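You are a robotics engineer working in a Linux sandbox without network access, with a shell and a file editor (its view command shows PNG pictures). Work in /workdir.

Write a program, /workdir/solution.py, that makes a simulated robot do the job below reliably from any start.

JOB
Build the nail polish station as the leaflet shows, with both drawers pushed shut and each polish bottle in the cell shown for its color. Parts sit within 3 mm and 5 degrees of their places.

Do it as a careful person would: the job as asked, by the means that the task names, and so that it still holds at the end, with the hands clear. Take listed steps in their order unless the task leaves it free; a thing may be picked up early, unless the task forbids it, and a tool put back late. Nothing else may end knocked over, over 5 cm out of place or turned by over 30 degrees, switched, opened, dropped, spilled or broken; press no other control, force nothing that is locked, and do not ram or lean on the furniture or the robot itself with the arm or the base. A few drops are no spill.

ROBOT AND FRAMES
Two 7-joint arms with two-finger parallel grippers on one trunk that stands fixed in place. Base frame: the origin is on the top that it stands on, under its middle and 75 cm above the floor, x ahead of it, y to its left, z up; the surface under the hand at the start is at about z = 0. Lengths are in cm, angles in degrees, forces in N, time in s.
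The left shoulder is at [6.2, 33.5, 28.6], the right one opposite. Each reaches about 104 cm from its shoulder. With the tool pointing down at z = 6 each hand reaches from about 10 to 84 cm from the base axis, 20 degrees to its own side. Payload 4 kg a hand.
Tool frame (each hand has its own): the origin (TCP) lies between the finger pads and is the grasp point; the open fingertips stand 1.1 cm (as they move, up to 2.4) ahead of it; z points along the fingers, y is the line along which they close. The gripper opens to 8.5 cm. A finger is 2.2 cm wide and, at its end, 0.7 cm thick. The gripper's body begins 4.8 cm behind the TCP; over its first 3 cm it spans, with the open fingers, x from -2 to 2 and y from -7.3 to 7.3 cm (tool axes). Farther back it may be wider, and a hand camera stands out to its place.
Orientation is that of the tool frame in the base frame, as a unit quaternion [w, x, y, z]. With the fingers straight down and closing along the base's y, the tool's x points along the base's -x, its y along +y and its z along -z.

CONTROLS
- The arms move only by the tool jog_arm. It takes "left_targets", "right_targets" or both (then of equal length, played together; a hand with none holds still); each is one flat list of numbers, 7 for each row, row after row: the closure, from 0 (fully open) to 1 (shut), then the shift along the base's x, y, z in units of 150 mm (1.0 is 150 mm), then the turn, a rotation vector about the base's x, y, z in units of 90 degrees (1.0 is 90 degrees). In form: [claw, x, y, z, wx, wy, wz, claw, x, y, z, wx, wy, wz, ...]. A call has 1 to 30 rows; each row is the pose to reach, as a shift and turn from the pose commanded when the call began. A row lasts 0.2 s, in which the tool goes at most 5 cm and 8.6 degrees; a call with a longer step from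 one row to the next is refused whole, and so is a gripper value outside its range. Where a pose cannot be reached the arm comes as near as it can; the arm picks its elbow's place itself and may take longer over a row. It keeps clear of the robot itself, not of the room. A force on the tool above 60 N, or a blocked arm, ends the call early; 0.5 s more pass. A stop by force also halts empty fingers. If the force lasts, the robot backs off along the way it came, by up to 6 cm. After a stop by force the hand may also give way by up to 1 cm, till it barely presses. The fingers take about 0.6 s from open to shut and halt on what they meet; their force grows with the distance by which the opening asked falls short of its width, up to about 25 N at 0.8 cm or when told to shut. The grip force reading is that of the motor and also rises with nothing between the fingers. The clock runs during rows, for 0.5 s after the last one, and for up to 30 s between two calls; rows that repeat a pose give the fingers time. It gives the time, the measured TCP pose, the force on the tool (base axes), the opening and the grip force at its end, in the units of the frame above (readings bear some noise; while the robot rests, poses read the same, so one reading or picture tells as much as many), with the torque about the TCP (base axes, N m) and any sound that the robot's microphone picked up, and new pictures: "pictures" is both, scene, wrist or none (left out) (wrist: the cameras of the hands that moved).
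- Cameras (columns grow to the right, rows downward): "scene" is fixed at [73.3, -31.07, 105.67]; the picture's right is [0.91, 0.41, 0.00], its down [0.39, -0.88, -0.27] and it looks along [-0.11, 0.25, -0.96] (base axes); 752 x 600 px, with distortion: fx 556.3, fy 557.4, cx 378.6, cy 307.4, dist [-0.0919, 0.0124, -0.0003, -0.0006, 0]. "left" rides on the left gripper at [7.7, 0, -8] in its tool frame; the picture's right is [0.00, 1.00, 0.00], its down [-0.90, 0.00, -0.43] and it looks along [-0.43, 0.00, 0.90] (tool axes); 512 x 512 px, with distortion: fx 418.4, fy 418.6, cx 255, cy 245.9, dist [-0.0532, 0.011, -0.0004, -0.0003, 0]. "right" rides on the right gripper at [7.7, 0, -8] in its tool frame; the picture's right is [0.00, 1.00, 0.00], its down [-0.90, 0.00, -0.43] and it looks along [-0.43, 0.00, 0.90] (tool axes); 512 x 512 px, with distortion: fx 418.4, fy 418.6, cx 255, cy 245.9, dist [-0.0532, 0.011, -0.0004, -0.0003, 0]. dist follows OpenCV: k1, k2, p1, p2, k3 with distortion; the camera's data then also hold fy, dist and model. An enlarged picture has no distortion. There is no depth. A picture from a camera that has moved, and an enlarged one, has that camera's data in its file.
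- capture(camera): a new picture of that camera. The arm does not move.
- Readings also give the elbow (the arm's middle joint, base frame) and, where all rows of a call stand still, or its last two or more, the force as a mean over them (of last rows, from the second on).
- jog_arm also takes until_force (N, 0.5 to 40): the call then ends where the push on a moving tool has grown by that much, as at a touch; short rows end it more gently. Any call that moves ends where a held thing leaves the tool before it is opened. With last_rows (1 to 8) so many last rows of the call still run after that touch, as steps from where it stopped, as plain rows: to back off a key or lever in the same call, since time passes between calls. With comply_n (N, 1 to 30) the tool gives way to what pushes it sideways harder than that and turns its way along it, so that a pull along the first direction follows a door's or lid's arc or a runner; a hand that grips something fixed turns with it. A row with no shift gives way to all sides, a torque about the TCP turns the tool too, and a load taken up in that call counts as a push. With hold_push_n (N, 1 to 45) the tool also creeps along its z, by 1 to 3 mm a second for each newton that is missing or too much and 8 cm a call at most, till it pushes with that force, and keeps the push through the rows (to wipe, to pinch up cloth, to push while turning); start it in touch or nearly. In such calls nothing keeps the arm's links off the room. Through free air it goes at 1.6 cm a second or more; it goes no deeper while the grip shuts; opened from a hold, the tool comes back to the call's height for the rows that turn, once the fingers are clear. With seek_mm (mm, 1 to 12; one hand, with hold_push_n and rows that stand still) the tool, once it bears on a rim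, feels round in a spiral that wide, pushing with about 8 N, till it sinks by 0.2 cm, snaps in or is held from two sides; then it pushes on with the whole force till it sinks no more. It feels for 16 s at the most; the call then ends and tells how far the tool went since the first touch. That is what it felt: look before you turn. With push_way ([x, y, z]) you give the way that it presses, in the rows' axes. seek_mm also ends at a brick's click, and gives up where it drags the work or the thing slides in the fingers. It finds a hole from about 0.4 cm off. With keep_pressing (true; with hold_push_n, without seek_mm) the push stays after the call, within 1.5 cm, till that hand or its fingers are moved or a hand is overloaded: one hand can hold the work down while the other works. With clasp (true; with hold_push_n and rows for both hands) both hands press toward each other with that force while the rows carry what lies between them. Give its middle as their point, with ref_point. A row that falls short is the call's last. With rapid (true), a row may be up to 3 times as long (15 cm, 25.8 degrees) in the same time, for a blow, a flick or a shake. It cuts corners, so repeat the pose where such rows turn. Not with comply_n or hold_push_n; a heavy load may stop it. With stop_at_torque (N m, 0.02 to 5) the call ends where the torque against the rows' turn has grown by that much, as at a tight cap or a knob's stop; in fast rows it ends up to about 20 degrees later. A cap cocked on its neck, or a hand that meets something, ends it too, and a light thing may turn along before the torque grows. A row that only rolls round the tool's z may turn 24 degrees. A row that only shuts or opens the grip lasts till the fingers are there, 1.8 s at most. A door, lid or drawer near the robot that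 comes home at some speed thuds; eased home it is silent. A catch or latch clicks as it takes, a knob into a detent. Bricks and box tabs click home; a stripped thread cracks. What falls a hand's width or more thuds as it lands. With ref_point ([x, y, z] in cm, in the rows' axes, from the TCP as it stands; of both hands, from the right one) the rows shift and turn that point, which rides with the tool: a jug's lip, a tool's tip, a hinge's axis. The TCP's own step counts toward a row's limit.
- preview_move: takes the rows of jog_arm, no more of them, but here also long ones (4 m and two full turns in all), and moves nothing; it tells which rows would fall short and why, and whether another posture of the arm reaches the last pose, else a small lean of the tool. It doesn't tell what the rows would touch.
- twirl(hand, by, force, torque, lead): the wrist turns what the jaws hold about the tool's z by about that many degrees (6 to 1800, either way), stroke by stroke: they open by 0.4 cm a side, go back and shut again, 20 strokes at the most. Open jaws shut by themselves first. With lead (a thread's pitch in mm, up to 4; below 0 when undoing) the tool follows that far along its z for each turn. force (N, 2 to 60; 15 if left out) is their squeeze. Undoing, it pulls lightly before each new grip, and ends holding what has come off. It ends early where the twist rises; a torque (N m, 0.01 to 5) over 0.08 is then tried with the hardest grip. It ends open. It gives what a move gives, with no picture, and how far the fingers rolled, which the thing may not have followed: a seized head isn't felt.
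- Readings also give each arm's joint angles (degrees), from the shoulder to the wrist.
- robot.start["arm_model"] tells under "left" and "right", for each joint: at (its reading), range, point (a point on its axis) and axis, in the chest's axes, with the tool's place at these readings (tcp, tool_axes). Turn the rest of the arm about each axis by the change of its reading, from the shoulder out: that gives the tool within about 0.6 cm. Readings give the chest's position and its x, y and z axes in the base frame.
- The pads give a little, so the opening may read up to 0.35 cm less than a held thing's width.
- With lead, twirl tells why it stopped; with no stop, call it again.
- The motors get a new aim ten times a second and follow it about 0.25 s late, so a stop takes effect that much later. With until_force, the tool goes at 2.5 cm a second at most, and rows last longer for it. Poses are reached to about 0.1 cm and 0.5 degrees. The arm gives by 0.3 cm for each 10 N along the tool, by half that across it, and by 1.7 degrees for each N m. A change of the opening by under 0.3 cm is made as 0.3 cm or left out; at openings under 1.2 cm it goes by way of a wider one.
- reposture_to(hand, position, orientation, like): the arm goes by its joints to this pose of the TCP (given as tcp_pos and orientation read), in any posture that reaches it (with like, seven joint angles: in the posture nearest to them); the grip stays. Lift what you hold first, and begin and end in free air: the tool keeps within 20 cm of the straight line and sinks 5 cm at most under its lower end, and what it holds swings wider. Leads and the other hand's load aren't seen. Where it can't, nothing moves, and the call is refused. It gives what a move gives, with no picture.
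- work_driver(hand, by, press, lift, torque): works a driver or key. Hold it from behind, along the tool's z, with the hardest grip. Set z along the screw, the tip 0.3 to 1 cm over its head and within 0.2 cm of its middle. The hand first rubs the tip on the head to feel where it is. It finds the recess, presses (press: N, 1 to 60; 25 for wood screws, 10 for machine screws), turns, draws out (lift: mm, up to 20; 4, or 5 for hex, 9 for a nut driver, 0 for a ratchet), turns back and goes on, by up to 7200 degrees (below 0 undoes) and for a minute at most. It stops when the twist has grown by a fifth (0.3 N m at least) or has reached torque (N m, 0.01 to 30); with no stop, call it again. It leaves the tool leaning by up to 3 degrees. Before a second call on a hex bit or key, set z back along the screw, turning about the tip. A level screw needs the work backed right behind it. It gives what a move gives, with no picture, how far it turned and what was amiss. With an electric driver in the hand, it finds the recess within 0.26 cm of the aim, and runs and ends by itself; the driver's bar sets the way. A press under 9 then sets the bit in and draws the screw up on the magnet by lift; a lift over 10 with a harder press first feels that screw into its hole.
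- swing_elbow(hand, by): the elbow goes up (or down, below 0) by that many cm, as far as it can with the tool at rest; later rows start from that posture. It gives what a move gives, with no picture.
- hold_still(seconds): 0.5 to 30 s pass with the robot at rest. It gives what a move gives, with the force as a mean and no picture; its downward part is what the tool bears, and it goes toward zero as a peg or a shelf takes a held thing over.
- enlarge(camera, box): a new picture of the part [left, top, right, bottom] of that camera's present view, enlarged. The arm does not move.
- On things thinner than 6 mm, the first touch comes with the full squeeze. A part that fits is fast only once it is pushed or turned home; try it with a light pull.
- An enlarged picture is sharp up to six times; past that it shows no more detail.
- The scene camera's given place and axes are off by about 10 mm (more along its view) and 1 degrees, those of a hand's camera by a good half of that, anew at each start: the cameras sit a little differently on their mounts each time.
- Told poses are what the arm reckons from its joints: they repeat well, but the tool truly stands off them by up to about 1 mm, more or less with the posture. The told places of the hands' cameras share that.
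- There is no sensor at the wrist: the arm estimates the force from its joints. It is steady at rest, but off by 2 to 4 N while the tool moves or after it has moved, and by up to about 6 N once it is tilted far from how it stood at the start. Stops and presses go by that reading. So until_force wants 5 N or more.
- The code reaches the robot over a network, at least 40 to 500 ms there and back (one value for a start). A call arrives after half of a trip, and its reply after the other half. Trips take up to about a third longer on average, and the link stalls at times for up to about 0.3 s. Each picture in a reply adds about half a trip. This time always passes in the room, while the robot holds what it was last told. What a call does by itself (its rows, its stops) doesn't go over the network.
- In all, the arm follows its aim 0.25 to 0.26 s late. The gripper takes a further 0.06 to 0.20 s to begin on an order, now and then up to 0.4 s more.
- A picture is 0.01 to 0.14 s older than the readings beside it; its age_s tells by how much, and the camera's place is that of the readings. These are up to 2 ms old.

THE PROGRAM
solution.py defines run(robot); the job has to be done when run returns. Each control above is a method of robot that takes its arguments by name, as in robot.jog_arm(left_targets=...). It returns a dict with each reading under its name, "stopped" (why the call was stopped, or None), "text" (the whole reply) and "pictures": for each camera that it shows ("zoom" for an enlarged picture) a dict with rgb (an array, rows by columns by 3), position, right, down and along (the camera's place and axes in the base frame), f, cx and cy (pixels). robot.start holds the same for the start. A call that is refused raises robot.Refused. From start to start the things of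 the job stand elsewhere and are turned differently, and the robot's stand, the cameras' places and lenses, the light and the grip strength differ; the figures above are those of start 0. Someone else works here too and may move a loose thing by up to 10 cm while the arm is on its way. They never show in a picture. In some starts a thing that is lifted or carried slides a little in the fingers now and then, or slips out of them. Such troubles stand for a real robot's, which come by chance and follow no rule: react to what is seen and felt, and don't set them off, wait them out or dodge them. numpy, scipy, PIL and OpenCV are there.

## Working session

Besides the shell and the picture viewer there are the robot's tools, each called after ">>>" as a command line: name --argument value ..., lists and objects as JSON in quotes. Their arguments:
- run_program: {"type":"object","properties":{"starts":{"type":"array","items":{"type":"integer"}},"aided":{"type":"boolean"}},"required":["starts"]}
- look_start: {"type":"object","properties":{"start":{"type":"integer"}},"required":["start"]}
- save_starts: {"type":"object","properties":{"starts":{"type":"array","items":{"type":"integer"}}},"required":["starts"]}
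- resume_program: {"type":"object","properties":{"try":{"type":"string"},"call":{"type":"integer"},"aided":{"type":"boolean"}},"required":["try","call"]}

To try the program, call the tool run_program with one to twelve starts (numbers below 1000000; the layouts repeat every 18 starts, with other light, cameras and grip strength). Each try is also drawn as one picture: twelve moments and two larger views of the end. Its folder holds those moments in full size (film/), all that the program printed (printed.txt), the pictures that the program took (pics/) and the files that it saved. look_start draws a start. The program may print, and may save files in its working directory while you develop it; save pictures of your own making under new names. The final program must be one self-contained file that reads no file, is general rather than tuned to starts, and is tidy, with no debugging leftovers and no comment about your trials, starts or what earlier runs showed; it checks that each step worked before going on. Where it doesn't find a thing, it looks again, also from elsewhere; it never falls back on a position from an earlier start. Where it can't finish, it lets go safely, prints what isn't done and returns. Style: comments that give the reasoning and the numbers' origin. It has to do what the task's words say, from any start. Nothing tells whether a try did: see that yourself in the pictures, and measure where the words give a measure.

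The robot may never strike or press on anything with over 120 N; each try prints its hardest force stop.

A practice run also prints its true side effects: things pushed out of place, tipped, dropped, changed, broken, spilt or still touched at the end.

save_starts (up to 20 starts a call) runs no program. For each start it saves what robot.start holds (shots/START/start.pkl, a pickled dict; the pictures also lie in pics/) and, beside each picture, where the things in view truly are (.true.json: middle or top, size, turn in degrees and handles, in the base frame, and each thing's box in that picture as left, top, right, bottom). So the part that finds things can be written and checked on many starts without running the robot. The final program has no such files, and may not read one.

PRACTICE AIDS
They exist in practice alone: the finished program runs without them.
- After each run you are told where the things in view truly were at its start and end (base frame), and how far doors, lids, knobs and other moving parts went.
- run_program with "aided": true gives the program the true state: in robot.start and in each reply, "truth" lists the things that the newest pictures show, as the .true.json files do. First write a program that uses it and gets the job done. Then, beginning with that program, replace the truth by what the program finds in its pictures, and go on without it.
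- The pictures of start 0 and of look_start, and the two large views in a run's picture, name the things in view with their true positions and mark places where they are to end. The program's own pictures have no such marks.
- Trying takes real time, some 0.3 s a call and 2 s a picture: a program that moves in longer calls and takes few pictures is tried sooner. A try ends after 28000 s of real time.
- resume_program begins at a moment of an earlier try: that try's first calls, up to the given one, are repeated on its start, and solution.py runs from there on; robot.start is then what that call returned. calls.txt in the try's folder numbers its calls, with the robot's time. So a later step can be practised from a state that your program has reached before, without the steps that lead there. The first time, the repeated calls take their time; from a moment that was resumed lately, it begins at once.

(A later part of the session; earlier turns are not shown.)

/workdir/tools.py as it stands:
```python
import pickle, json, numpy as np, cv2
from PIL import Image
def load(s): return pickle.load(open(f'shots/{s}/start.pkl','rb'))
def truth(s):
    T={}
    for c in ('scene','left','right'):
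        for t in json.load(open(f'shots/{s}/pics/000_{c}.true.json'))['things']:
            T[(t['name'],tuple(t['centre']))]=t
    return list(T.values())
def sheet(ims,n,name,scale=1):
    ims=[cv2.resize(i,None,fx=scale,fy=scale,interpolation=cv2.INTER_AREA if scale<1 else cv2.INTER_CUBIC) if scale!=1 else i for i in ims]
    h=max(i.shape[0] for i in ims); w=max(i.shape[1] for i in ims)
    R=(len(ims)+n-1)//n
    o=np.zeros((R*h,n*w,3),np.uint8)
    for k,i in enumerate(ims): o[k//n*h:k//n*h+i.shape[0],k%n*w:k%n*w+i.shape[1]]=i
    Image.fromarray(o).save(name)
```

```bash
cd /workdir && cat mk.sh && wc -l src/*.py devtail.py dev.py tools.py && cat src/a_geom.py src/b_shapes.py
```

```text
#!/bin/sh
# mk.sh [extra files]: development build
cd /workdir; cat src/[a-z]_*.py devtail.py "$@" > solution.py
  123 src/a_geom.py
  228 src/b_shapes.py
  247 src/c_vision.py
  215 src/d_arm.py
  145 src/e_room.py
   97 src/f_look.py
  121 src/g_find.py
  199 src/h_survey.py
   71 devtail.py
   36 dev.py
   16 tools.py
 1498 total
import functools
import itertools

import cv2
import numpy as np
from scipy.spatial.distance import cdist
from scipy.spatial.transform import Rotation

# --------------------------------------------------------------------------
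# Poses. All are 4 x 4 matrices; lengths are in cm and angles in degrees.
# --------------------------------------------------------------------------

UP = np.array([0.0, 0.0, 1.0])


def shift(x=0.0, y=0.0, z=0.0):
    pose = np.eye(4)
    pose[:3, 3] = x, y, z
    return pose


def turn(axis, degrees):
    """A turn about the axis 'x', 'y' or 'z'."""
    i = 'xyz'.index(axis)
    j, k = (i + 1) % 3, (i + 2) % 3
    pose = np.eye(4)
    pose[j, j] = pose[k, k] = np.cos(np.radians(degrees))
    pose[k, j] = np.sin(np.radians(degrees))
    pose[j, k] = -pose[k, j]
    return pose


def make_pose(position, axes):
    pose = shift(*position)
    pose[:3, :3] = Rotation.from_matrix(axes).as_matrix()   # squares up rounded axes
    return pose


def inverse(pose):
    back = np.eye(4)
    back[:3, :3] = pose[:3, :3].T
    back[:3, 3] = -pose[:3, :3].T @ pose[:3, 3]
    return back


def apply(pose, points):
    return np.asarray(points, float) @ pose[:3, :3].T + pose[:3, 3]


def from_vector(six):
    """The pose for a shift and a rotation vector in degrees."""
    pose = shift(*six[:3])
    pose[:3, :3] = Rotation.from_rotvec(six[3:], degrees=True).as_matrix()
    return pose


def to_vector(pose):
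    return np.r_[pose[:3, 3], Rotation.from_matrix(pose[:3, :3]).as_rotvec(degrees=True)]


def step_between(start, end):
    """The shift and the turn from one pose to another, in the base's axes."""
    spin = Rotation.from_matrix(end[:3, :3] @ start[:3, :3].T).as_rotvec(degrees=True)
    return np.r_[end[:3, 3] - start[:3, 3], spin]


def stepped(pose, six):
    """The pose after a shift and a turn about its own origin, in the base's axes."""
    moved = from_vector(six)
    moved[:3, :3] = moved[:3, :3] @ pose[:3, :3]
    moved[:3, 3] += pose[:3, 3]
    return moved


def raised(pose, by):
    return shift(0, 0, by) @ pose


def backed(tool, by):
    """The tool's pose drawn back along its fingers."""
    return tool @ shift(0, 0, -by)


def levelled(pose, height):
    return shift(*pose[:2, 3], height) @ turn('z', yaw_of(pose))


def between(start, end, spacing):
    """Poses along the straight way from one pose to another, both included."""
    six = step_between(start, end)
    count = int(max(np.linalg.norm(six[:3]), np.linalg.norm(six[3:]) / 4) / spacing) + 2
    return np.array([stepped(start, share * six) for share in np.linspace(0, 1, count)])


def apart(a, b):
    """Distance and angle between two poses."""
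    six = step_between(a, b)
    return np.linalg.norm(six[:3]), np.linalg.norm(six[3:])


def yaw_of(pose):
    return np.degrees(np.arctan2(pose[1, 0], pose[0, 0]))


def lean_of(pose):
    """How far the pose's z axis is from upright."""
    return np.degrees(np.arccos(np.clip(pose[2, 2], -1.0, 1.0)))


def box_about(middle, half, count=2):
    """The corners of a cube, or a finer grid of points in it."""
    return np.add(middle, list(itertools.product(np.linspace(-half, half, count), repeat=3)))


NOWHERE = shift(0, 0, -1000)    # the pose of a thing that hasn't been found


def TRACE(*a): pass  # DEV
def unit(vectors):
    vectors = np.asarray(vectors, float)
    return vectors / np.maximum(np.linalg.norm(vectors, axis=-1, keepdims=True), 1e-9)


# --------------------------------------------------------------------------
# The kit's shapes, measured in close pictures. A part's x runs along its length,
# y to its back and z up, from the middle of its underside.
# --------------------------------------------------------------------------

class Shape:
    """Solid boxes (to hide things and to keep clear of) and the straight edges that show."""

    def __init__(self, boxes, spacing=0.25):
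        self.boxes = np.array(boxes, float).reshape(-1, 3, 2).transpose(0, 2, 1)   # low, high corner
        self.screens = self.boxes
        self.spacing = spacing
        self.points, self.along, self.outward = (np.zeros((0, 3)) for _ in range(3))
        self.polarity = np.zeros(0)
        self.names = []  # DEV

    @property
    def size(self):
        return np.ptp(self.boxes.reshape(-1, 3), axis=0)

    def edge(self, start, end, outward, polarity=0, trim=0.08):
        """polarity 1: the picture is darker on the edge's outward side; 0: either way."""
        start, end = np.array(start, float), np.array(end, float)
        length = np.linalg.norm(end - start)
        count = max(3, int(length / self.spacing))
        share = np.linspace(trim, length - trim, count)[:, None] / length
        self.points = np.r_[self.points, start + share * (end - start)]
        self.along = np.r_[self.along, np.tile(unit(end - start), (count, 1))]
        self.outward = np.r_[self.outward, np.tile(outward, (count, 1))]
        self.polarity = np.r_[self.polarity, np.full(count, polarity)]
        self.names += [(tuple(start.round(3).tolist()), tuple(end.round(3).tolist()))] * count  # DEV

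    def rim(self, xs, ys, z, hole=False, polarity=0, trim=0.1):
        """A level rectangle: the outline of a face, or of a hole in one."""
        for side in (0, 1):
            sign = (2 * side - 1) * (-1 if hole else 1)
            self.edge((xs[0], ys[side], z), (xs[1], ys[side], z), (0, sign, 0), polarity, trim)
            self.edge((xs[side], ys[0], z), (xs[side], ys[1], z), (sign, 0, 0), polarity, trim)

    def uprights(self, xs, ys, zs):
        for (i, x), (j, y) in itertools.product(enumerate(xs), enumerate(ys)):
            self.edge((x, y, zs[0]), (x, y, zs[1]), (2 * i - 1, 2 * j - 1, 0))

    def groove(self, mouth, inward):
        """The outline of a divider's groove, 0.5 wide and 0.3 deep, in the top of a wall."""
        mouth, inward = np.array(mouth), np.array(inward)
        across = 0.25 * np.cross(UP, inward)
        self.edge(mouth + 0.3 * inward - across, mouth + 0.3 * inward + across, -inward, 1)
        for side in (-across, across):
            self.edge(mouth + side, mouth + side + 0.3 * inward, -unit(side), 1)

    def outline(self, view, to_camera):
        """The points that the shape itself doesn't hide, their normals in the picture, polarity."""
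        eye = inverse(to_camera)[:3, 3]
        keep = ~hidden(self.points, eye, np.eye(4), self.screens, -0.01)
        points = self.points[keep]

        def image_of(vectors):
            return (view.pixels(apply(to_camera, points + 0.01 * vectors[keep]))
                    - view.pixels(apply(to_camera, points)))

        tangent = unit(image_of(self.along))
        normals = np.stack([-tangent[:, 1], tangent[:, 0]], axis=1)
        normals *= np.where(np.sum(normals * image_of(self.outward), axis=1) < 0, -1, 1)[:, None]
        return points, normals, self.polarity[keep]


def around(middle, width):
    return middle - width / 2, middle + width / 2


def joined(pieces):
    """One shape of several (pose, shape) that stand square to each other."""
    whole = Shape([])
    for pose, shape in pieces:
        whole.boxes = np.r_[whole.boxes, np.sort(apply(pose, shape.boxes), axis=1)]
        whole.points = np.r_[whole.points, apply(pose, shape.points)]
        whole.along = np.r_[whole.along, shape.along @ pose[:3, :3].T]
        whole.outward = np.r_[whole.outward, shape.outward @ pose[:3, :3].T]
        whole.polarity = np.r_[whole.polarity, shape.polarity]
        whole.names += shape.names  # DEV
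    whole.screens = whole.boxes
    return whole


BASE_TOP = 1.8
SHORT_SLOTS = [(x, 0.15) for x in (-8.8, 0.0, 8.8)]
LONG_SLOT_Y = 5.56


def base_shape():
    shape = Shape([[around(0, 20), around(0, 13.7), (0, BASE_TOP)]])
    shape.rim(around(0, 20), around(0, 13.7), BASE_TOP, polarity=1, trim=0.8)     # round corners
    for x, y in SHORT_SLOTS:
        shape.rim(around(x, 0.7), around(y, 9.0), BASE_TOP, hole=True, polarity=1)
    shape.rim(around(0, 17.1), around(LONG_SLOT_Y, 0.7), BASE_TOP, hole=True, polarity=1)
    return shape


TRAY_TOP = 4.0
WELL_FLOOR = 1.0
WELL_X, WELL_Y = (-8.3, 8.3), (-5.0, 3.0)
GROOVES_X = (-4.25, 0.0, 4.25)
GROOVE_Y = -1.0
MIRROR_SLOT_Y = 4.6


def tray_shape():
    xs, ys, zs = around(0, 19.4), around(0, 11.7), (0, TRAY_TOP)
    shape = Shape([[xs, ys, (0, WELL_FLOOR)], [xs, (ys[0], WELL_Y[0]), zs], [xs, (WELL_Y[1], ys[1]), zs],
                   [(xs[0], WELL_X[0]), ys, zs], [(WELL_X[1], xs[1]), ys, zs]])
    shape.rim(xs, ys, TRAY_TOP, trim=0.5)
    shape.rim(xs, ys, 0.0, trim=0.5)
    shape.rim(WELL_X, WELL_Y, TRAY_TOP, hole=True, polarity=1)
    shape.rim(around(0, 12.1), around(MIRROR_SLOT_Y, 0.55), TRAY_TOP, hole=True, polarity=1)
    for side in (0, 1):
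        shape.groove((WELL_X[side], GROOVE_Y, TRAY_TOP), (2 * side - 1, 0, 0))
        for x in GROOVES_X:
            shape.groove((x, WELL_Y[side], TRAY_TOP), (0, 2 * side - 1, 0))
    return shape


def drawer_shape():
    xs, ys, zs, wall = around(0, 8.0), around(0, 10.0), (0, 3.8), 0.4
    inner_x, inner_y = around(0, 8.0 - 2 * wall), around(0, 10.0 - 2 * wall)
    shape = Shape([[xs, ys, (0, wall)], [xs, (ys[0], inner_y[0]), zs], [xs, (inner_y[1], ys[1]), zs],
                   [(xs[0], inner_x[0]), ys, zs], [(inner_x[1], xs[1]), ys, zs],
                   [around(0, 1.4), (-6.4, -5.0), around(1.9, 1.4)]])
    shape.rim(xs, ys, zs[1], polarity=1, trim=0.2)
    shape.rim(inner_x, inner_y, zs[1], hole=True, polarity=1)
    return shape


def plate_shape(length, thickness, height, notches=(), notched_top=True):
    """A flat part on edge. Notches are 0.45 wide and go half way through its height."""
    xs, ys = around(0, length), around(0, thickness)
    shape = Shape([[xs, ys, (0, height)]])
    notched, whole = (height, 0.0) if notched_top else (0.0, height)
    shape.rim(xs, ys, whole)
    shape.uprights(xs, ys, (0, height))
    ends = [xs[0], *itertools.chain(*(around(x, 0.45) for x in notches)), xs[1]]
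    for piece in zip(ends[::2], ends[1::2]):
        shape.rim(piece, ys, notched)
    for x in notches:
        shape.uprights(around(x, 0.45), ys, sorted((height / 2, notched)))
    return shape


SHORT_PANEL = plate_shape(8.9, 0.6, 5.4)
LONG_PANEL = plate_shape(17.0, 0.6, 5.4)
LONG_DIVIDER = plate_shape(17.1, 0.4, 3.0, GROOVES_X)
SHORT_DIVIDER = plate_shape(8.5, 0.4, 3.0, (0.0,), notched_top=False)
MIRROR = plate_shape(12.0, 0.5, 11.0)


def slab_shape(length, width, height):
    shape = Shape([[around(0, length), around(0, width), (0, height)]], spacing=0.5)
    shape.rim(around(0, length), around(0, width), height, polarity=-1, trim=0.8)
    return shape


RACK = slab_shape(25.0, 31.0, 1.2)
MAT = slab_shape(25.0, 33.0, 0.8)

# The rack holds each flat part in a slot of its own: name, shape, pose in the rack.
RACKED = ([('short panel', SHORT_PANEL, shift(x, -2.8, 0.4) @ turn('z', 90)) for x in (6, -2, -10)]
          + [('long panel', LONG_PANEL, shift(0, 5.5, 0.4)), ('long divider', LONG_DIVIDER, shift(0, 9.5, 0.4))]
          + [('short divider', SHORT_DIVIDER, shift(x, -2.8, 0.4) @ turn('z', 90)) for x in (10, 2, -6)]
          + [('mirror', MIRROR, shift(0, 13.5, 0.4))])
FULL_RACK = joined([(np.eye(4), RACK)] + [(pose, shape) for _, shape, pose in RACKED])


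def leaflet_shape():
    """A sheet of 42.3 x 29 that leans back at 56 degrees, with the room behind it for its stand."""
    foot, head = np.array([0, 0, 1.0]), np.array([0, 16.2, 25.0])
    shape = Shape([[around(0, 42.3), (head[1] * k / 12, 18), (0, 3 + 2 * k)] for k in range(12)], spacing=0.7)
    half = np.array([21.15, 0, 0])
    shape.edge(foot - half, foot + half, (0, -1, 0), 1)
    shape.edge(head - half, head + half, (0, 1, 0), 1)
    for side in (-half, half):
        shape.edge(foot + side, head + side, unit(side), 1)
    shape.screens = shape.boxes[:0]     # the boxes enclose the sheet, yet don't hide it
    return shape


LEAFLET = leaflet_shape()
BASKET = Shape([[around(0, 28), around(0, 35), (0, 12)]])     # with 3 cm to spare all round


class BottleShape(Shape):
    """A body of revolution. Its outline is that of two convex pieces: the flask and the cap."""

    PROFILES = ([(1.55, 0.0), (1.7, 0.2), (1.7, 3.2), (0.8, 4.05)], [(0.78, 4.05), (0.65, 7.2)])

    def __init__(self):
        super().__init__([[around(0, 3.4), around(0, 2.0), (0, 3.5)], [around(0, 2.0), around(0, 3.4), (0, 3.5)],
                          [around(0, 2.8), around(0, 2.8), (0, 3.5)], [around(0, 1.5), around(0, 1.5), (0, 7.2)]])
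        angles = np.radians(np.arange(0, 360, 10))
        self.pieces = [np.array([(r * np.cos(a), r * np.sin(a), z) for r, z in profile for a in angles])
                       for profile in self.PROFILES]

    def hulls(self, view, to_camera):
        """For each piece, the corners of its outline in the bottle's frame and in the picture."""
        found = []
        for piece in self.pieces:
            pixels = view.pixels(apply(to_camera, piece)).astype(np.float32)
            order = cv2.convexHull(pixels, returnPoints=False).ravel()
            found.append((piece[order], pixels[order]))
        return found

    def outline(self, view, to_camera):
        hulls = self.hulls(view, to_camera)
        points, normals = [], []
        for (corners, pixels), (_, other) in zip(hulls, hulls[::-1]):
            for i in range(len(corners)):
                count = int(np.linalg.norm(corners[i] - corners[i - 1]) / self.spacing) + 1
                dx, dy = unit(pixels[i] - pixels[i - 1])
                for share in (np.arange(count) + 0.5) / count:
                    pixel = pixels[i - 1] + share * (pixels[i] - pixels[i - 1])
                    if cv2.pointPolygonTest(other, (float(pixel[0]), float(pixel[1])), False) < 0:
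                        points.append(corners[i - 1] + share * (corners[i] - corners[i - 1]))
                        normals.append((dy, -dx))
        return np.reshape(points, (-1, 3)), np.reshape(normals, (-1, 2)), np.zeros(len(points))


BASE, TRAY, DRAWER, BOTTLE = base_shape(), tray_shape(), drawer_shape(), BottleShape()
```

```bash
cd /workdir && cat src/c_vision.py
```

```text
# --------------------------------------------------------------------------
# Pictures, and fitting the shapes' edges to them.
# --------------------------------------------------------------------------

class Estimate:
    """A pose that a fit may change: its value, and the belief (mean, spread) it starts from."""

    def __init__(self, pose, spread):
        self.believe(pose, spread)

    def believe(self, pose, spread):
        """spread: standard deviations along and about the pose's own axes."""
        self.pose = pose.copy()
        self.prior = pose.copy()
        self.spread = np.array(spread, float)


class Thing(Estimate):
    """Something on the table."""

    def __init__(self, name, shape, pose, spread=(1, 1, 0.1, 0.3, 0.3, 3)):
        super().__init__(pose, spread)
        self.name, self.shape = name, shape
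        self.seat = None    # its pose on the base, once it is a part of the station

    @property
    def middle(self):
        return apply(self.pose, (self.shape.boxes[:, 0].min(axis=0) + self.shape.boxes[:, 1].max(axis=0)) / 2)

    @property
    def radius(self):
        return np.linalg.norm(self.shape.size) / 2

    @property
    def corners(self):
        return apply(self.pose, list(itertools.product(*zip(self.shape.boxes[:, 0].min(axis=0),
                                                            self.shape.boxes[:, 1].max(axis=0)))))


class View:
    """One picture with its camera. The true camera is the told one times its mount error."""

    def __init__(self, picture, mount, cast=1.0):
        self.rgb = picture['rgb']
        self.smooth = cv2.GaussianBlur(self.rgb.astype(np.float32), (0, 0), 0.7)
        axes = np.stack([picture['right'], picture['down'], picture['along']], axis=1)
        self.told = make_pose(picture['position'], axes)
        self.mount, self.cast = mount, cast
        self.focal = np.array([picture['f'], picture.get('fy', picture['f'])])
        self.centre = np.array([picture['cx'], picture['cy']])
        self.dist = picture.get('dist', np.zeros(5))
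        self.size = np.array(self.rgb.shape[1::-1])
        self.blockers = []      # (pose, boxes) of what may stand in the way, such as fingers

    @property
    def pose(self):
        return self.told @ self.mount.pose

    def pixels(self, local):
        """Pixels of points given in the camera's frame (OpenCV's lens model)."""
        flat = local[..., :2] / np.maximum(local[..., 2:], 1e-3)
        flat = np.clip(flat, -1.5, 1.5)     # far outside the picture the model folds back
        x, y = flat[..., 0], flat[..., 1]
        k1, k2, p1, p2, _ = self.dist
        r2 = x * x + y * y
        radial = 1 + k1 * r2 + k2 * r2 * r2
        bent = np.stack([x * radial + 2 * p1 * x * y + p2 * (r2 + 2 * x * x),
                         y * radial + p1 * (r2 + 2 * y * y) + 2 * p2 * x * y], axis=-1)
        return bent * self.focal + self.centre

    def project(self, points):
        return self.pixels(apply(inverse(self.pose), points))

    def on_plane(self, pixel, height):
        """The point at that height which shows at the pixel."""
        ray = np.r_[(pixel - self.centre) / self.focal, 1.0]
        for _ in range(5):      # undoes the lens's distortion
            ray[:2] += (pixel - self.pixels(ray)) / self.focal
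        ray = self.pose[:3, :3] @ ray
        return self.pose[:3, 3] + ray * (height - self.pose[2, 3]) / min(ray[2], -0.05)

    def inside(self, pixels, margin=0.0):
        return np.all((pixels >= margin) & (pixels <= self.size - 1 - margin), axis=-1)

    def colours(self, pixels):
        """The picture's colours at an array of pixels, interpolated."""
        flat = pixels.reshape(-1, 2).astype(np.float32)
        if not len(flat):
            return np.zeros(pixels.shape[:-1] + (3,), np.float32)
        rows = np.resize(flat, (len(flat) // 1024 + 1, 1024, 2))    # remap limits a map's sides
        found = cv2.remap(self.smooth, rows, None, cv2.INTER_LINEAR, borderMode=cv2.BORDER_REPLICATE)
        return found.reshape(-1, 3)[:len(flat)].reshape(pixels.shape[:-1] + (3,))


def hidden(points, eye, pose, boxes, grow=0.0):
    """Which points have one of the boxes, placed by pose, between them and the eye."""
    if not len(boxes) or not len(points):
        return np.zeros(len(points), bool)
    back = inverse(pose)
    start = apply(back, points)[:, None]
    way = apply(back, eye) - start
    way[np.abs(way) < 1e-9] = 1e-9
    a, b = (boxes[:, 0] - grow - start) / way, (boxes[:, 1] + grow - start) / way
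    enter, leave = np.minimum(a, b).max(axis=2), np.maximum(a, b).min(axis=2)
    return np.any((leave > np.maximum(enter, 0)) & (enter < 1), axis=1)


def seen_edges(view, thing, others):
    """The thing's edge points in view: own frame, pixels, normals in the picture, polarity."""
    to_camera = inverse(view.pose) @ thing.pose
    own, normals, polarity = thing.shape.outline(view, to_camera)
    pixels = view.pixels(apply(to_camera, own))
    keep = view.inside(pixels, 4)
    points, eye = apply(thing.pose, own), view.pose[:3, 3]
    screens = [(t.pose, t.shape.boxes) for t in others if t is not thing] + view.blockers
    for pose, boxes in screens:
        # Grown by 1 mm: an edge right beside something else's is easily confused with it.
        keep[keep] = ~hidden(points[keep], eye, pose, boxes, 0.1)
    return own[keep], pixels[keep], normals[keep], polarity[keep]


def find_edges(view, pixels, normals, polarity, reach):
    """Offset along each normal to the best edge within reach pixels, and that edge's contrast."""
    steps = np.arange(-np.ceil(reach) - 2, np.ceil(reach) + 2.1, 0.5)
    across = np.stack([-normals[:, 1], normals[:, 0]], axis=1)
    line = pixels[:, None] + normals[:, None] * steps[:, None]
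    profile = sum(view.colours(line + k * across[:, None]) for k in (-1.5, 0, 1.5)) / 3
    slope = profile[:, 2:] - profile[:, :-2]
    contrast = np.linalg.norm(slope, axis=2) / np.sqrt(3)
    # Where the model knows which side is darker, edges of the other sense are all but ruled out.
    contrast *= np.where(slope.mean(axis=2) * polarity[:, None] > 0, 0.15, 1.0)
    left, mid, right = contrast[:, :-2], contrast[:, 1:-1], contrast[:, 2:]
    steps = steps[2:-2]
    # The root keeps a strong edge farther off from outbidding a clear one nearby.
    merit = np.sqrt(mid) * np.exp(-0.5 * (steps / (0.6 * reach)) ** 2) * ((mid >= left) & (mid > right))
    best = merit.argmax(axis=1)
    rows = np.arange(len(best))
    a, b, c = left[rows, best], mid[rows, best], right[rows, best]
    fine = np.clip(0.5 * (a - c) / np.minimum(a - 2 * b + c, -1e-6), -1, 1)
    return steps[best] + 0.5 * fine, np.where(merit[rows, best] > 0, b, 0.0)


MIN_CONTRAST = 2.5      # grey levels per pixel; the cameras' grain stays under it once smoothed


def fit(pairs, free, others=(), reaches=(0.4, 0.25, 0.15, 0.08, 0.06)):
    """Move the free estimates (things, mounts) till the edges of the (view, thing) pairs match.

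    Each round looks for edges within the next of the reaches (cm at the thing), then solves a
    robust least-squares problem that includes the estimates' priors.
    """
    column = {id(item): 6 * i for i, item in enumerate(free)}
    per_degree = np.r_[np.ones(3), np.full(3, np.pi / 180)]
    for reach in reaches:
        matches = []
        for view, thing in pairs:
            own, pixels, normals, polarity = seen_edges(view, thing, others)
            if len(own) < 3:
                continue
            depth = np.median(apply(inverse(view.pose) @ thing.pose, own)[:, 2])
            span = np.clip(reach * view.focal[0] / depth, 2.0, 40.0)
            offsets, contrast = find_edges(view, pixels, normals, polarity, span)
            trust = np.clip((contrast - MIN_CONTRAST) / (2 * MIN_CONTRAST), 0, 1)
            # Errors along one edge are alike, so points count for less than their number.
            noise = np.hypot(1.0, 0.04 * view.focal[0] / depth)
            matches.append((view, thing, own, normals, pixels + normals * offsets[:, None],
                            trust / noise ** 2, max(0.3 * span, 0.6)))
        for _ in range(4):
            hessian, gradient = np.zeros((6 * len(free),) * 2), np.zeros(6 * len(free))
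            for item in free:
                i = column[id(item)]
                hessian[i:i + 6, i:i + 6] = np.diag(item.spread ** -2)
                gradient[i:i + 6] = to_vector(inverse(item.pose) @ item.prior) / item.spread ** 2
            for view, thing, own, normals, targets, weight, scale in matches:
                to_camera = inverse(view.pose) @ thing.pose
                local = apply(to_camera, own)
                miss = np.sum((targets - view.pixels(local)) * normals, axis=1)
                # How the miss changes as a point moves in the camera's frame.
                pull = normals * view.focal / local[:, 2:]
                pull = np.c_[pull, -np.sum(pull * local[:, :2], axis=1) / local[:, 2]]
                jacobian = np.zeros((len(own), 6 * len(free)))
                if id(thing) in column:
                    turned = pull @ to_camera[:3, :3]
                    i = column[id(thing)]
                    jacobian[:, i:i + 6] = np.c_[turned, np.cross(own, turned)] * per_degree
                if id(view.mount) in column:
                    i = column[id(view.mount)]
                    jacobian[:, i:i + 6] = -np.c_[pull, np.cross(local, pull)] * per_degree
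                weighted = jacobian.T * (weight / (1 + (miss / scale) ** 2) ** 2)
                hessian += weighted @ jacobian
                gradient += weighted @ miss
            change = np.linalg.solve(hessian, gradient)
            for item in free:
                i = column[id(item)]
                item.pose = item.pose @ from_vector(change[i:i + 6])
    covariance = np.linalg.inv(hessian)
    for item in free:
        i = column[id(item)]
        item.doubt = np.sqrt(np.diag(covariance)[i:i + 6])


def moves(**ranges):
    """All combinations of small moves, given as x=(limit, step) and so on; rx, ry, rz are turns."""
    lines = [np.arange(-round(ranges[key][0] / ranges[key][1]), round(ranges[key][0] / ranges[key][1]) + 1)
             * ranges[key][1] if key in ranges else [0.0] for key in ('x', 'y', 'z', 'rx', 'ry', 'rz')]
    grid = np.array(list(itertools.product(*lines)))
    poses = np.tile(np.eye(4), (len(grid), 1, 1))
    poses[:, :3, 3] = grid[:, :3]
    poses[:, :3, :3] = Rotation.from_rotvec(grid[:, 3:], degrees=True).as_matrix()
    return poses


def search(views, thing, tries, blur, others=()):
    """Put the thing at the best of its pose times each of the tries; blur is their spacing in cm.

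    A fit only finds edges near where it starts, and thin parts have a wrong edge close by.
    """
    total = np.zeros(len(tries))
    for view in views:
        own, _, normals, polarity = seen_edges(view, thing, others)
        if len(own) < 3:
            continue
        some = slice(None, None, len(own) // 120 + 1)
        to_camera = inverse(view.pose) @ thing.pose @ tries
        local = own[some] @ to_camera[:, :3, :3].transpose(0, 2, 1) + to_camera[:, None, :3, 3]
        pixels = view.pixels(local)
        span = normals[some] * max(1.0, 0.7 * blur * view.focal[0] / np.median(local[..., 2]))
        step = view.colours(pixels + span) - view.colours(pixels - span)
        contrast = np.linalg.norm(step, axis=2) / np.sqrt(3)
        contrast = contrast / (contrast + 12) * np.where(step.mean(axis=2) * polarity[some] > 0, -0.3, 1)
        total += np.sum(contrast * view.inside(pixels), axis=1)
    # Of tries that do equally well, the smallest wins.
    size = np.linalg.norm(tries[:, :3, 3], axis=1) + 5 * np.linalg.norm(tries[:, :3, :3] - np.eye(3), axis=(1, 2))
    thing.pose = thing.pose @ tries[np.argmax(total - 0.03 * np.abs(total).max() * size / (size.max() + 1e-9))]


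def support(view, thing, others=(), within=0.06):
    """The share of the thing's visible edge points that lie on an edge, and their number."""
    own, pixels, normals, polarity = seen_edges(view, thing, others)
    if len(own) < 3:
        return 0.0, 0
    depth = np.median(apply(inverse(view.pose) @ thing.pose, own)[:, 2])
    span = max(within * view.focal[0] / depth, 1.0)
    offsets, contrast = find_edges(view, pixels, normals, polarity, 2 * span)
    return float(np.mean((np.abs(offsets) < span) & (contrast > MIN_CONTRAST))), len(own)
```

```bash
cd /workdir && cat src/d_arm.py src/e_room.py
```

```text
# --------------------------------------------------------------------------
# The arms: reach, outline and motion.
# --------------------------------------------------------------------------

FULL_GAP = 8.52
DOWN = turn('y', 180)       # fingers straight down, closing along y
CAMERA = shift(7.68, 0, -8.02) @ turn('z', 90) @ turn('x', -25.46)     # in the tool frame


def fingertip(gap):
    """How far the fingertips stand ahead of the TCP: the fingers swing on an arc."""
    return float(np.interp(gap, (0, 1.7, 4.3, 6.5, FULL_GAP), (2.42, 2.4, 2.2, 1.8, 1.1)))


@functools.lru_cache
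def finger_boxes(gap):
    """Pads, fingers and their links as a staircase of boxes, measured in side views."""
    half, tip = gap / 2, fingertip(gap)
    knee, top = half + 3.5, 6.5 + 0.11 * gap
    steps = [(1.1, half, half + 0.65, tip - 3.75, tip), (1.1, half, half + 1.35, tip - 3.9, tip - 0.7),
             (1.5, half, half + 2.4, tip - 4.4, tip - 3.75), (1.6, half, knee, tip - 5.5, tip - 4.3),
             (2.0, half / 2, (2 * knee + top) / 3, tip - 7, tip - 5.5),
             (2.0, 0, (knee + 2 * top) / 3, tip - 8.5, min(tip - 7, -4.8)), (2.0, 0, top, -10, tip - 8.5)]
    return Shape([[(-x, x), sorted((side * y0, side * y1)), (z0, z1)]
                  for x, y0, y1, z0, z1 in steps for side in (-1, 1)]).boxes


# The gripper's body, the box opposite the camera, the camera, and the arm's own camera housing.
HAND_BOXES = Shape([[(-3.8, 3.8), (-4, 4), (-22, -10)], [(-5.8, -3), (-1.8, 1.8), (-12.3, -8.1)],
                    [(3.5, 9.9), (-1.8, 1.8), (-12.5, -8.3)], [(3, 8.2), (-5.2, 5.2), (-18, -13.5)]]).boxes
LINK_RADIUS = 5.0       # the arm's links are 9.2 cm thick


def box_points(boxes, spacing):
    """Points on the boxes' faces."""
    clouds = []
    for low, high in boxes:
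        lines = [np.linspace(a, b, int(np.ceil((b - a) / spacing)) + 1) for a, b in zip(low, high)]
        grid = np.stack(np.meshgrid(*lines), axis=-1).reshape(-1, 3)
        clouds.append(grid[np.any((grid == low) | (grid == high), axis=1)])
    return np.concatenate(clouds)


def box_distance(points, pose, boxes):
    """Distance of each point from the nearest of the boxes; below 0 inside one."""
    local = apply(inverse(pose), points)[..., None, :]
    out = np.maximum(boxes[:, 0] - local, local - boxes[:, 1])
    return (np.linalg.norm(np.maximum(out, 0), axis=-1) + np.minimum(out.max(axis=-1), 0)).min(axis=-1)


class Chain:
    """Forward and inverse kinematics of one arm, for many poses at once."""

    def __init__(self, model, chest):
        self.rest = np.array(model['at'])
        self.limits = np.array(model['range'])
        self.points = apply(chest, model['point'])
        self.axes = np.array(model['axis']) @ chest[:3, :3].T
        self.tool = chest @ make_pose(model['tcp'], np.array(model['tool_axes']).T)
        self.shoulder = self.points[1]
        self.wrist_back = np.linalg.norm(self.points[5] - self.tool[:3, 3])

    def forward(self, joints):
        """Tool poses, and the joints' places and axes, for rows of joint angles."""
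        joints = np.atleast_2d(joints)
        frame = np.tile(np.eye(4), (len(joints), 1, 1))
        points, axes = np.zeros((2, len(joints), 7, 3))
        for i, (point, axis) in enumerate(zip(self.points, self.axes)):
            points[:, i] = frame[:, :3, :3] @ point + frame[:, :3, 3]
            axes[:, i] = frame[:, :3, :3] @ axis
            link = np.tile(np.eye(4), (len(joints), 1, 1))
            link[:, :3, :3] = Rotation.from_rotvec(np.outer(joints[:, i] - self.rest[i], axis),
                                                   degrees=True).as_matrix()
            link[:, :3, 3] = point - link[:, :3, :3] @ point
            frame = frame @ link
        return frame @ self.tool, points, axes

    def solve(self, targets, near=None):
        """Elbow-up joint angles for the tool poses, and the degrees each has to spare (< 0: none)."""
        targets = np.array(targets).reshape(-1, 4, 4)
        if near is None:
            reach = targets[:, :3, 3] - self.wrist_back * targets[:, :3, 2] - self.shoulder
            joints = np.tile([0.0, 35, 0, 85, 0, 60, 0], (len(targets), 1))
            joints[:, 0] = np.degrees(np.arctan2(reach[:, 1], reach[:, 0])) * self.axes[0, 2]
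            tool, _, axes = self.forward(joints)    # roll the last joint as near as it gets
            joints[:, 6] = np.degrees(np.arctan2(
                np.sum(np.cross(tool[:, :3, 1], targets[:, :3, 1]) * axes[:, 6], axis=1),
                np.sum(tool[:, :3, 1] * targets[:, :3, 1], axis=1)))
        else:
            joints = np.array(np.broadcast_to(near, (len(targets), 7)), float)
        lever = 30.0    # cm of shift that count as much as a radian of turn
        for _ in range(24):
            tool, points, axes = self.forward(joints)
            spin = Rotation.from_matrix(targets[:, :3, :3] @ tool[:, :3, :3].transpose(0, 2, 1))
            miss = np.c_[(targets[:, :3, 3] - tool[:, :3, 3]) / lever, spin.as_rotvec()]
            jacobian = np.concatenate([np.cross(axes, tool[:, None, :3, 3] - points) / lever, axes], axis=2)
            solver = jacobian @ np.linalg.inv(jacobian.transpose(0, 2, 1) @ jacobian + 1e-3 * np.eye(6))
            # The spare freedom untwists the upper arm and the forearm, which keeps the elbow up.
            wish = -np.radians(joints) * [0, 0, 0.3, 0, 0.1, 0, 0]
            left = miss - np.einsum('nji,nj->ni', jacobian, wish)
            change = np.degrees(wish + np.einsum('nji,ni->nj', solver, left))
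            joints += change / np.maximum(1, np.abs(change).max(axis=1, keepdims=True) / 25)
        if near is None:
            joints = (joints + 180) % 360 - 180
        spare = np.minimum(joints - self.limits[:, 0], self.limits[:, 1] - joints)
        spare[:, 3] = np.minimum(spare[:, 3], joints[:, 3] - 12)    # a stretched elbow follows badly
        return joints, np.where(np.linalg.norm(miss, axis=1) < 0.01, spare.min(axis=1), -1.0)

    def spheres(self, joints):
        """Centres of spheres along the links, from the foot to the wrist, for rows of joint angles."""
        _, points, _ = self.forward(joints)
        corners = points[:, [0, 1, 3, 5, 6]]
        corners[:, 0, 2] = LINK_RADIUS
        corners[:, 4] = (2 * corners[:, 4] + corners[:, 3]) / 3
        share = np.linspace(0, 1, 7)[1:, None]
        return np.concatenate([corners[:, :1]] + [a[:, None] + share * (b - a)[:, None] for a, b in
                              zip(corners.transpose(1, 0, 2), corners.transpose(1, 0, 2)[1:])], axis=1)


class Hand:
    """One arm with its gripper and camera."""

    def __init__(self, link, name):
        self.link, self.name = link, name
        start = link.readings
        chest = make_pose(start['chest position'], np.array(start['chest axes']).T)
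        self.chain = Chain(start['arm_model'][name], chest)
        self.side = 1 if name == 'left' else -1
        self.mount = Estimate(np.eye(4), (0.6, 0.6, 0.6, 0.6, 0.6, 0.6))
        self.cast = np.ones(3)
        self.closure = 0.0
        self.offset = np.zeros(6)
        self.held = None        # the thing in the fingers
        self.in_hand = None     # its pose in the tool frame

    def reading(self, name):
        return np.array(self.link.readings[f'{self.name}_{name}'])

    @property
    def joints(self):
        return self.reading('joint angles')

    @property
    def gap(self):
        return float(self.reading('finger_gap'))

    @property
    def told(self):
        w, x, y, z = self.reading('orientation')
        return make_pose(self.reading('tcp_pos'), Rotation.from_quat([x, y, z, w]).as_matrix())

    @property
    def tool(self):
        """The tool's pose in the frame that the camera measures things in."""
        return stepped(self.told, self.offset)

    def picture(self, box=None):
        # Each posture bends the arm a little differently, so each picture has its own copy of the mount.
        view = self.link.picture(self.name, Estimate(self.mount.pose, [0.15] * 3 + [0.2] * 3), self.cast, box)
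        # The told camera and the told tool disagree by a millimetre or two, slowly varying with
        # the posture. Steering by the camera's account cancels that against what it sees.
        self.offset = step_between(self.told, view.told @ inverse(CAMERA))
        return view

    def rows(self, steps, **options):
        """Play rows of (shift, turn) from the present aim. Returns why it stopped, or None."""
        flat = [float(value) for six in steps for value in (self.closure, *six[:3] / 15, *six[3:] / 90)]
        return self.link.call('jog_arm', **{f'{self.name}_targets': flat}, **options)['stopped']

    def nudge(self, six, pace=3.0, **options):
        """Go straight by a shift and a turn, pace cm (or 2.5 times as many degrees) a row."""
        six = np.r_[six, np.zeros(6 - len(six))]
        count = int(max(1, np.ceil(np.linalg.norm(six[:3]) / pace),
                        np.ceil(np.linalg.norm(six[3:]) / min(2.5 * pace, 8))))
        for first in range(0, count, 30):
            stopped = self.rows([six * (k + 1) / count for k in range(min(30, count - first))], **options)
            if stopped:
                return stopped
        return None

    def line(self, target, pace=3.0, **options):
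        return self.nudge(step_between(self.tool, target), pace, **options)

    def swing(self, target, joints):
        """Go by the joints to a pose, in the posture given."""
        aim = stepped(target, -self.offset)
        x, y, z, w = Rotation.from_matrix(aim[:3, :3]).as_quat()
        return self.link.call('reposture_to', hand=self.name, position=aim[:3, 3].tolist(),
                              orientation=[float(w), float(x), float(y), float(z)],
                              like=[float(angle) for angle in joints])['stopped']

    def set_gap(self, gap):
        self.closure = float(np.clip(1 - gap / FULL_GAP, 0, 1))
        self.rows([np.zeros(6)] * 2)


class Link:
    """The robot's calls, with the newest of all readings."""

    def __init__(self, robot):
        self.robot = robot
        self.readings = dict(robot.start)

    def call(self, name, **arguments):
        reply = getattr(self.robot, name)(**arguments)
        self.readings.update(reply)
        return reply

    def picture(self, camera, mount, cast, box=None):
        if box is None:
            return View(self.call('capture', camera=camera)['pictures'][camera], mount, cast)
        reply = self.call('enlarge', camera=camera, box=[int(round(value)) for value in box])
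        return View(reply['pictures']['zoom'], mount, cast)


# --------------------------------------------------------------------------
# Keeping clear: of the things on the table, and of the other arm.
# --------------------------------------------------------------------------

class Trouble(Exception):
    """A step didn't go as planned. The message says how."""


@functools.lru_cache
def hand_points(gap, spacing):
    """Points on the hand, and the extra room that each wants: the body more than the fingers."""
    points = np.r_[box_points(finger_boxes(gap), spacing), box_points(HAND_BOXES, 2.5 * spacing)]
    return points, np.interp(points[:, 2], (-9, -3), (0.6, 0.0))


class Body:
    """An arm with its hand and load, in one posture or in a row of them, as points with radii."""

    def __init__(self, hand, joints, tools=None, gap=None, load=None):
        joints = np.atleast_2d(joints)
        self.tools = hand.chain.forward(joints)[0] if tools is None else np.reshape(tools, (-1, 4, 4))
        self.links = hand.chain.spheres(joints)
        self.gap = round(hand.gap if gap is None else gap, 1)
        self.load = load    # (shape, its pose in the tool frame)

    def points(self, spacing, first_link=0):
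        own, radii = hand_points(self.gap, spacing)
        if self.load:
            carried = apply(self.load[1], box_points(self.load[0].boxes, 1.5 * spacing))
            own, radii = np.r_[own, carried], np.r_[radii, np.zeros(len(carried))]
        placed = own @ self.tools[:, :3, :3].transpose(0, 2, 1) + self.tools[:, None, :3, 3]
        links = self.links[:, first_link:]
        radii = np.r_[radii, np.full(links.shape[1], LINK_RADIUS + 1)]
        return np.concatenate([placed, links], axis=1).reshape(-1, 3), np.tile(radii, len(links))

    def from_things(self, things, spacing=0.6):
        """The least room to the table and to the things, in cm; anything over 4 counts as 4."""
        points, radii = self.points(spacing, first_link=8)      # past the shoulder, which stays put
        least = min(4.0, (points[:, 2] - radii).min())
        for thing in things:
            near = np.linalg.norm(points - thing.middle, axis=1) < thing.radius + radii + least
            if near.any():
                least = min(least, (box_distance(points[near], thing.pose, thing.shape.boxes) - radii[near]).min())
        return least

    def from_body(self, other):
        (mine, my_radii), (theirs, their_radii) = self.points(4.0), other.points(4.0)
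        return (cdist(mine, theirs) - my_radii[:, None] - their_radii).min()


ARMS_APART = 3.0    # cm between the two arms' models; the robot stops an arm that comes too near
SPARE = 4.0         # degrees to keep from a joint's limit


class Room:
    """The things on the table and the two hands, which it moves about without touching anything."""

    def __init__(self, robot):
        self.link = Link(robot)
        self.hands = [Hand(self.link, name) for name in ('left', 'right')]
        post = Shape([[around(0, 11), around(0, 11), (0, 32)]])
        self.things = [Thing('mast', Shape([[around(0, 13), around(0, 13), (0, 110)]]), np.eye(4))]
        self.things += [Thing('arm foot', post, shift(*hand.chain.shoulder[:2])) for hand in self.hands]

    def other(self, hand):
        return self.hands[hand is self.hands[0]]

    def body(self, hand, joints=None, tools=None):
        """The arm as it is now, or with its present opening and load in other postures."""
        load = hand.held and (hand.held.shape, hand.in_hand)
        return Body(hand, hand.joints if joints is None else joints, tools, load=load)

    def standing(self, *but):
        """The things that no hand holds."""
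        return [thing for thing in self.things
                if thing not in but and all(hand.held is not thing for hand in self.hands)]

    def route(self, hand, target):
        """A clear way to target: straight up, over by the joints, straight down. None if there is none."""
        here, things, other = hand.tool, self.standing(), self.body(self.other(hand))
        (last,), (spare,) = hand.chain.solve(target)
        if spare < 0:
            return None

        def leg(low, joints, height):
            """The top of the climb from a pose, drawn in toward the shoulder as reach demands."""
            if height <= low[2, 3]:
                return low, joints
            inward = unit(hand.chain.shoulder[:2] - low[:2, 3])
            for drawn in (0, 6, 12, -8):
                poses = between(low, shift(*drawn * inward, height - low[2, 3]) @ low, 2.5)
                path, spares = hand.chain.solve(poses, joints)
                body = self.body(hand, path[1:], poses[1:])
                if spares[1:].min() > 0 and body.from_things(things, 1.2) > 0.3 and body.from_body(other) > 1:
                    return poses[-1], path[-1]
            return None, None

        for height in (0, 14, 20, 26, 33, 40, 48):
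            (out, first), (over, second) = leg(here, hand.joints, height), leg(target, last, height)
            if out is None or over is None:
                continue
            count = int(np.abs(second - first).max() / 3) + 2
            path = first + np.linspace(0, 1, count)[:, None] * (second - first)
            body = self.body(hand, path)
            if body.from_body(other) > 1.5 and body.from_things(things, 1.5) > 2.0:
                return out, over, second
        return None

    def travel(self, hand, target):
        """Take the hand to a pose in free air. The other arm makes way if it has to."""
        way = self.route(hand, target)
        other = self.other(hand)
        if way is None and not other.held and not self.parked(other):
            self.park(other)
            way = self.route(hand, target)
        if way is None:
            raise Trouble(f'there is no clear way for the {hand.name} hand')
        out, over, joints = way
        stopped = None
        if apart(hand.tool, out)[0] > 0.5:
            stopped = hand.line(out)
        try:
            stopped = stopped or hand.swing(over, joints)
        except self.link.robot.Refused as refusal:
            stopped = str(refusal)
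        if not stopped and apart(over, target)[0] > 0.1:
            stopped = hand.line(target)
        if hand.held:
            hand.held.pose = hand.tool @ hand.in_hand
        if stopped:
            raise Trouble(f'the {hand.name} arm was stopped: {stopped}')

    @staticmethod
    def rest(hand):
        """Beside its own shoulder, where the arm hides nothing of the table from the scene camera."""
        return shift(26, 46 * hand.side, 38) @ turn('z', 180) @ DOWN

    def parked(self, hand):
        return apart(hand.tool, self.rest(hand))[0] < 3

    def park(self, hand):
        if not self.parked(hand):
            self.travel(hand, self.rest(hand))
```

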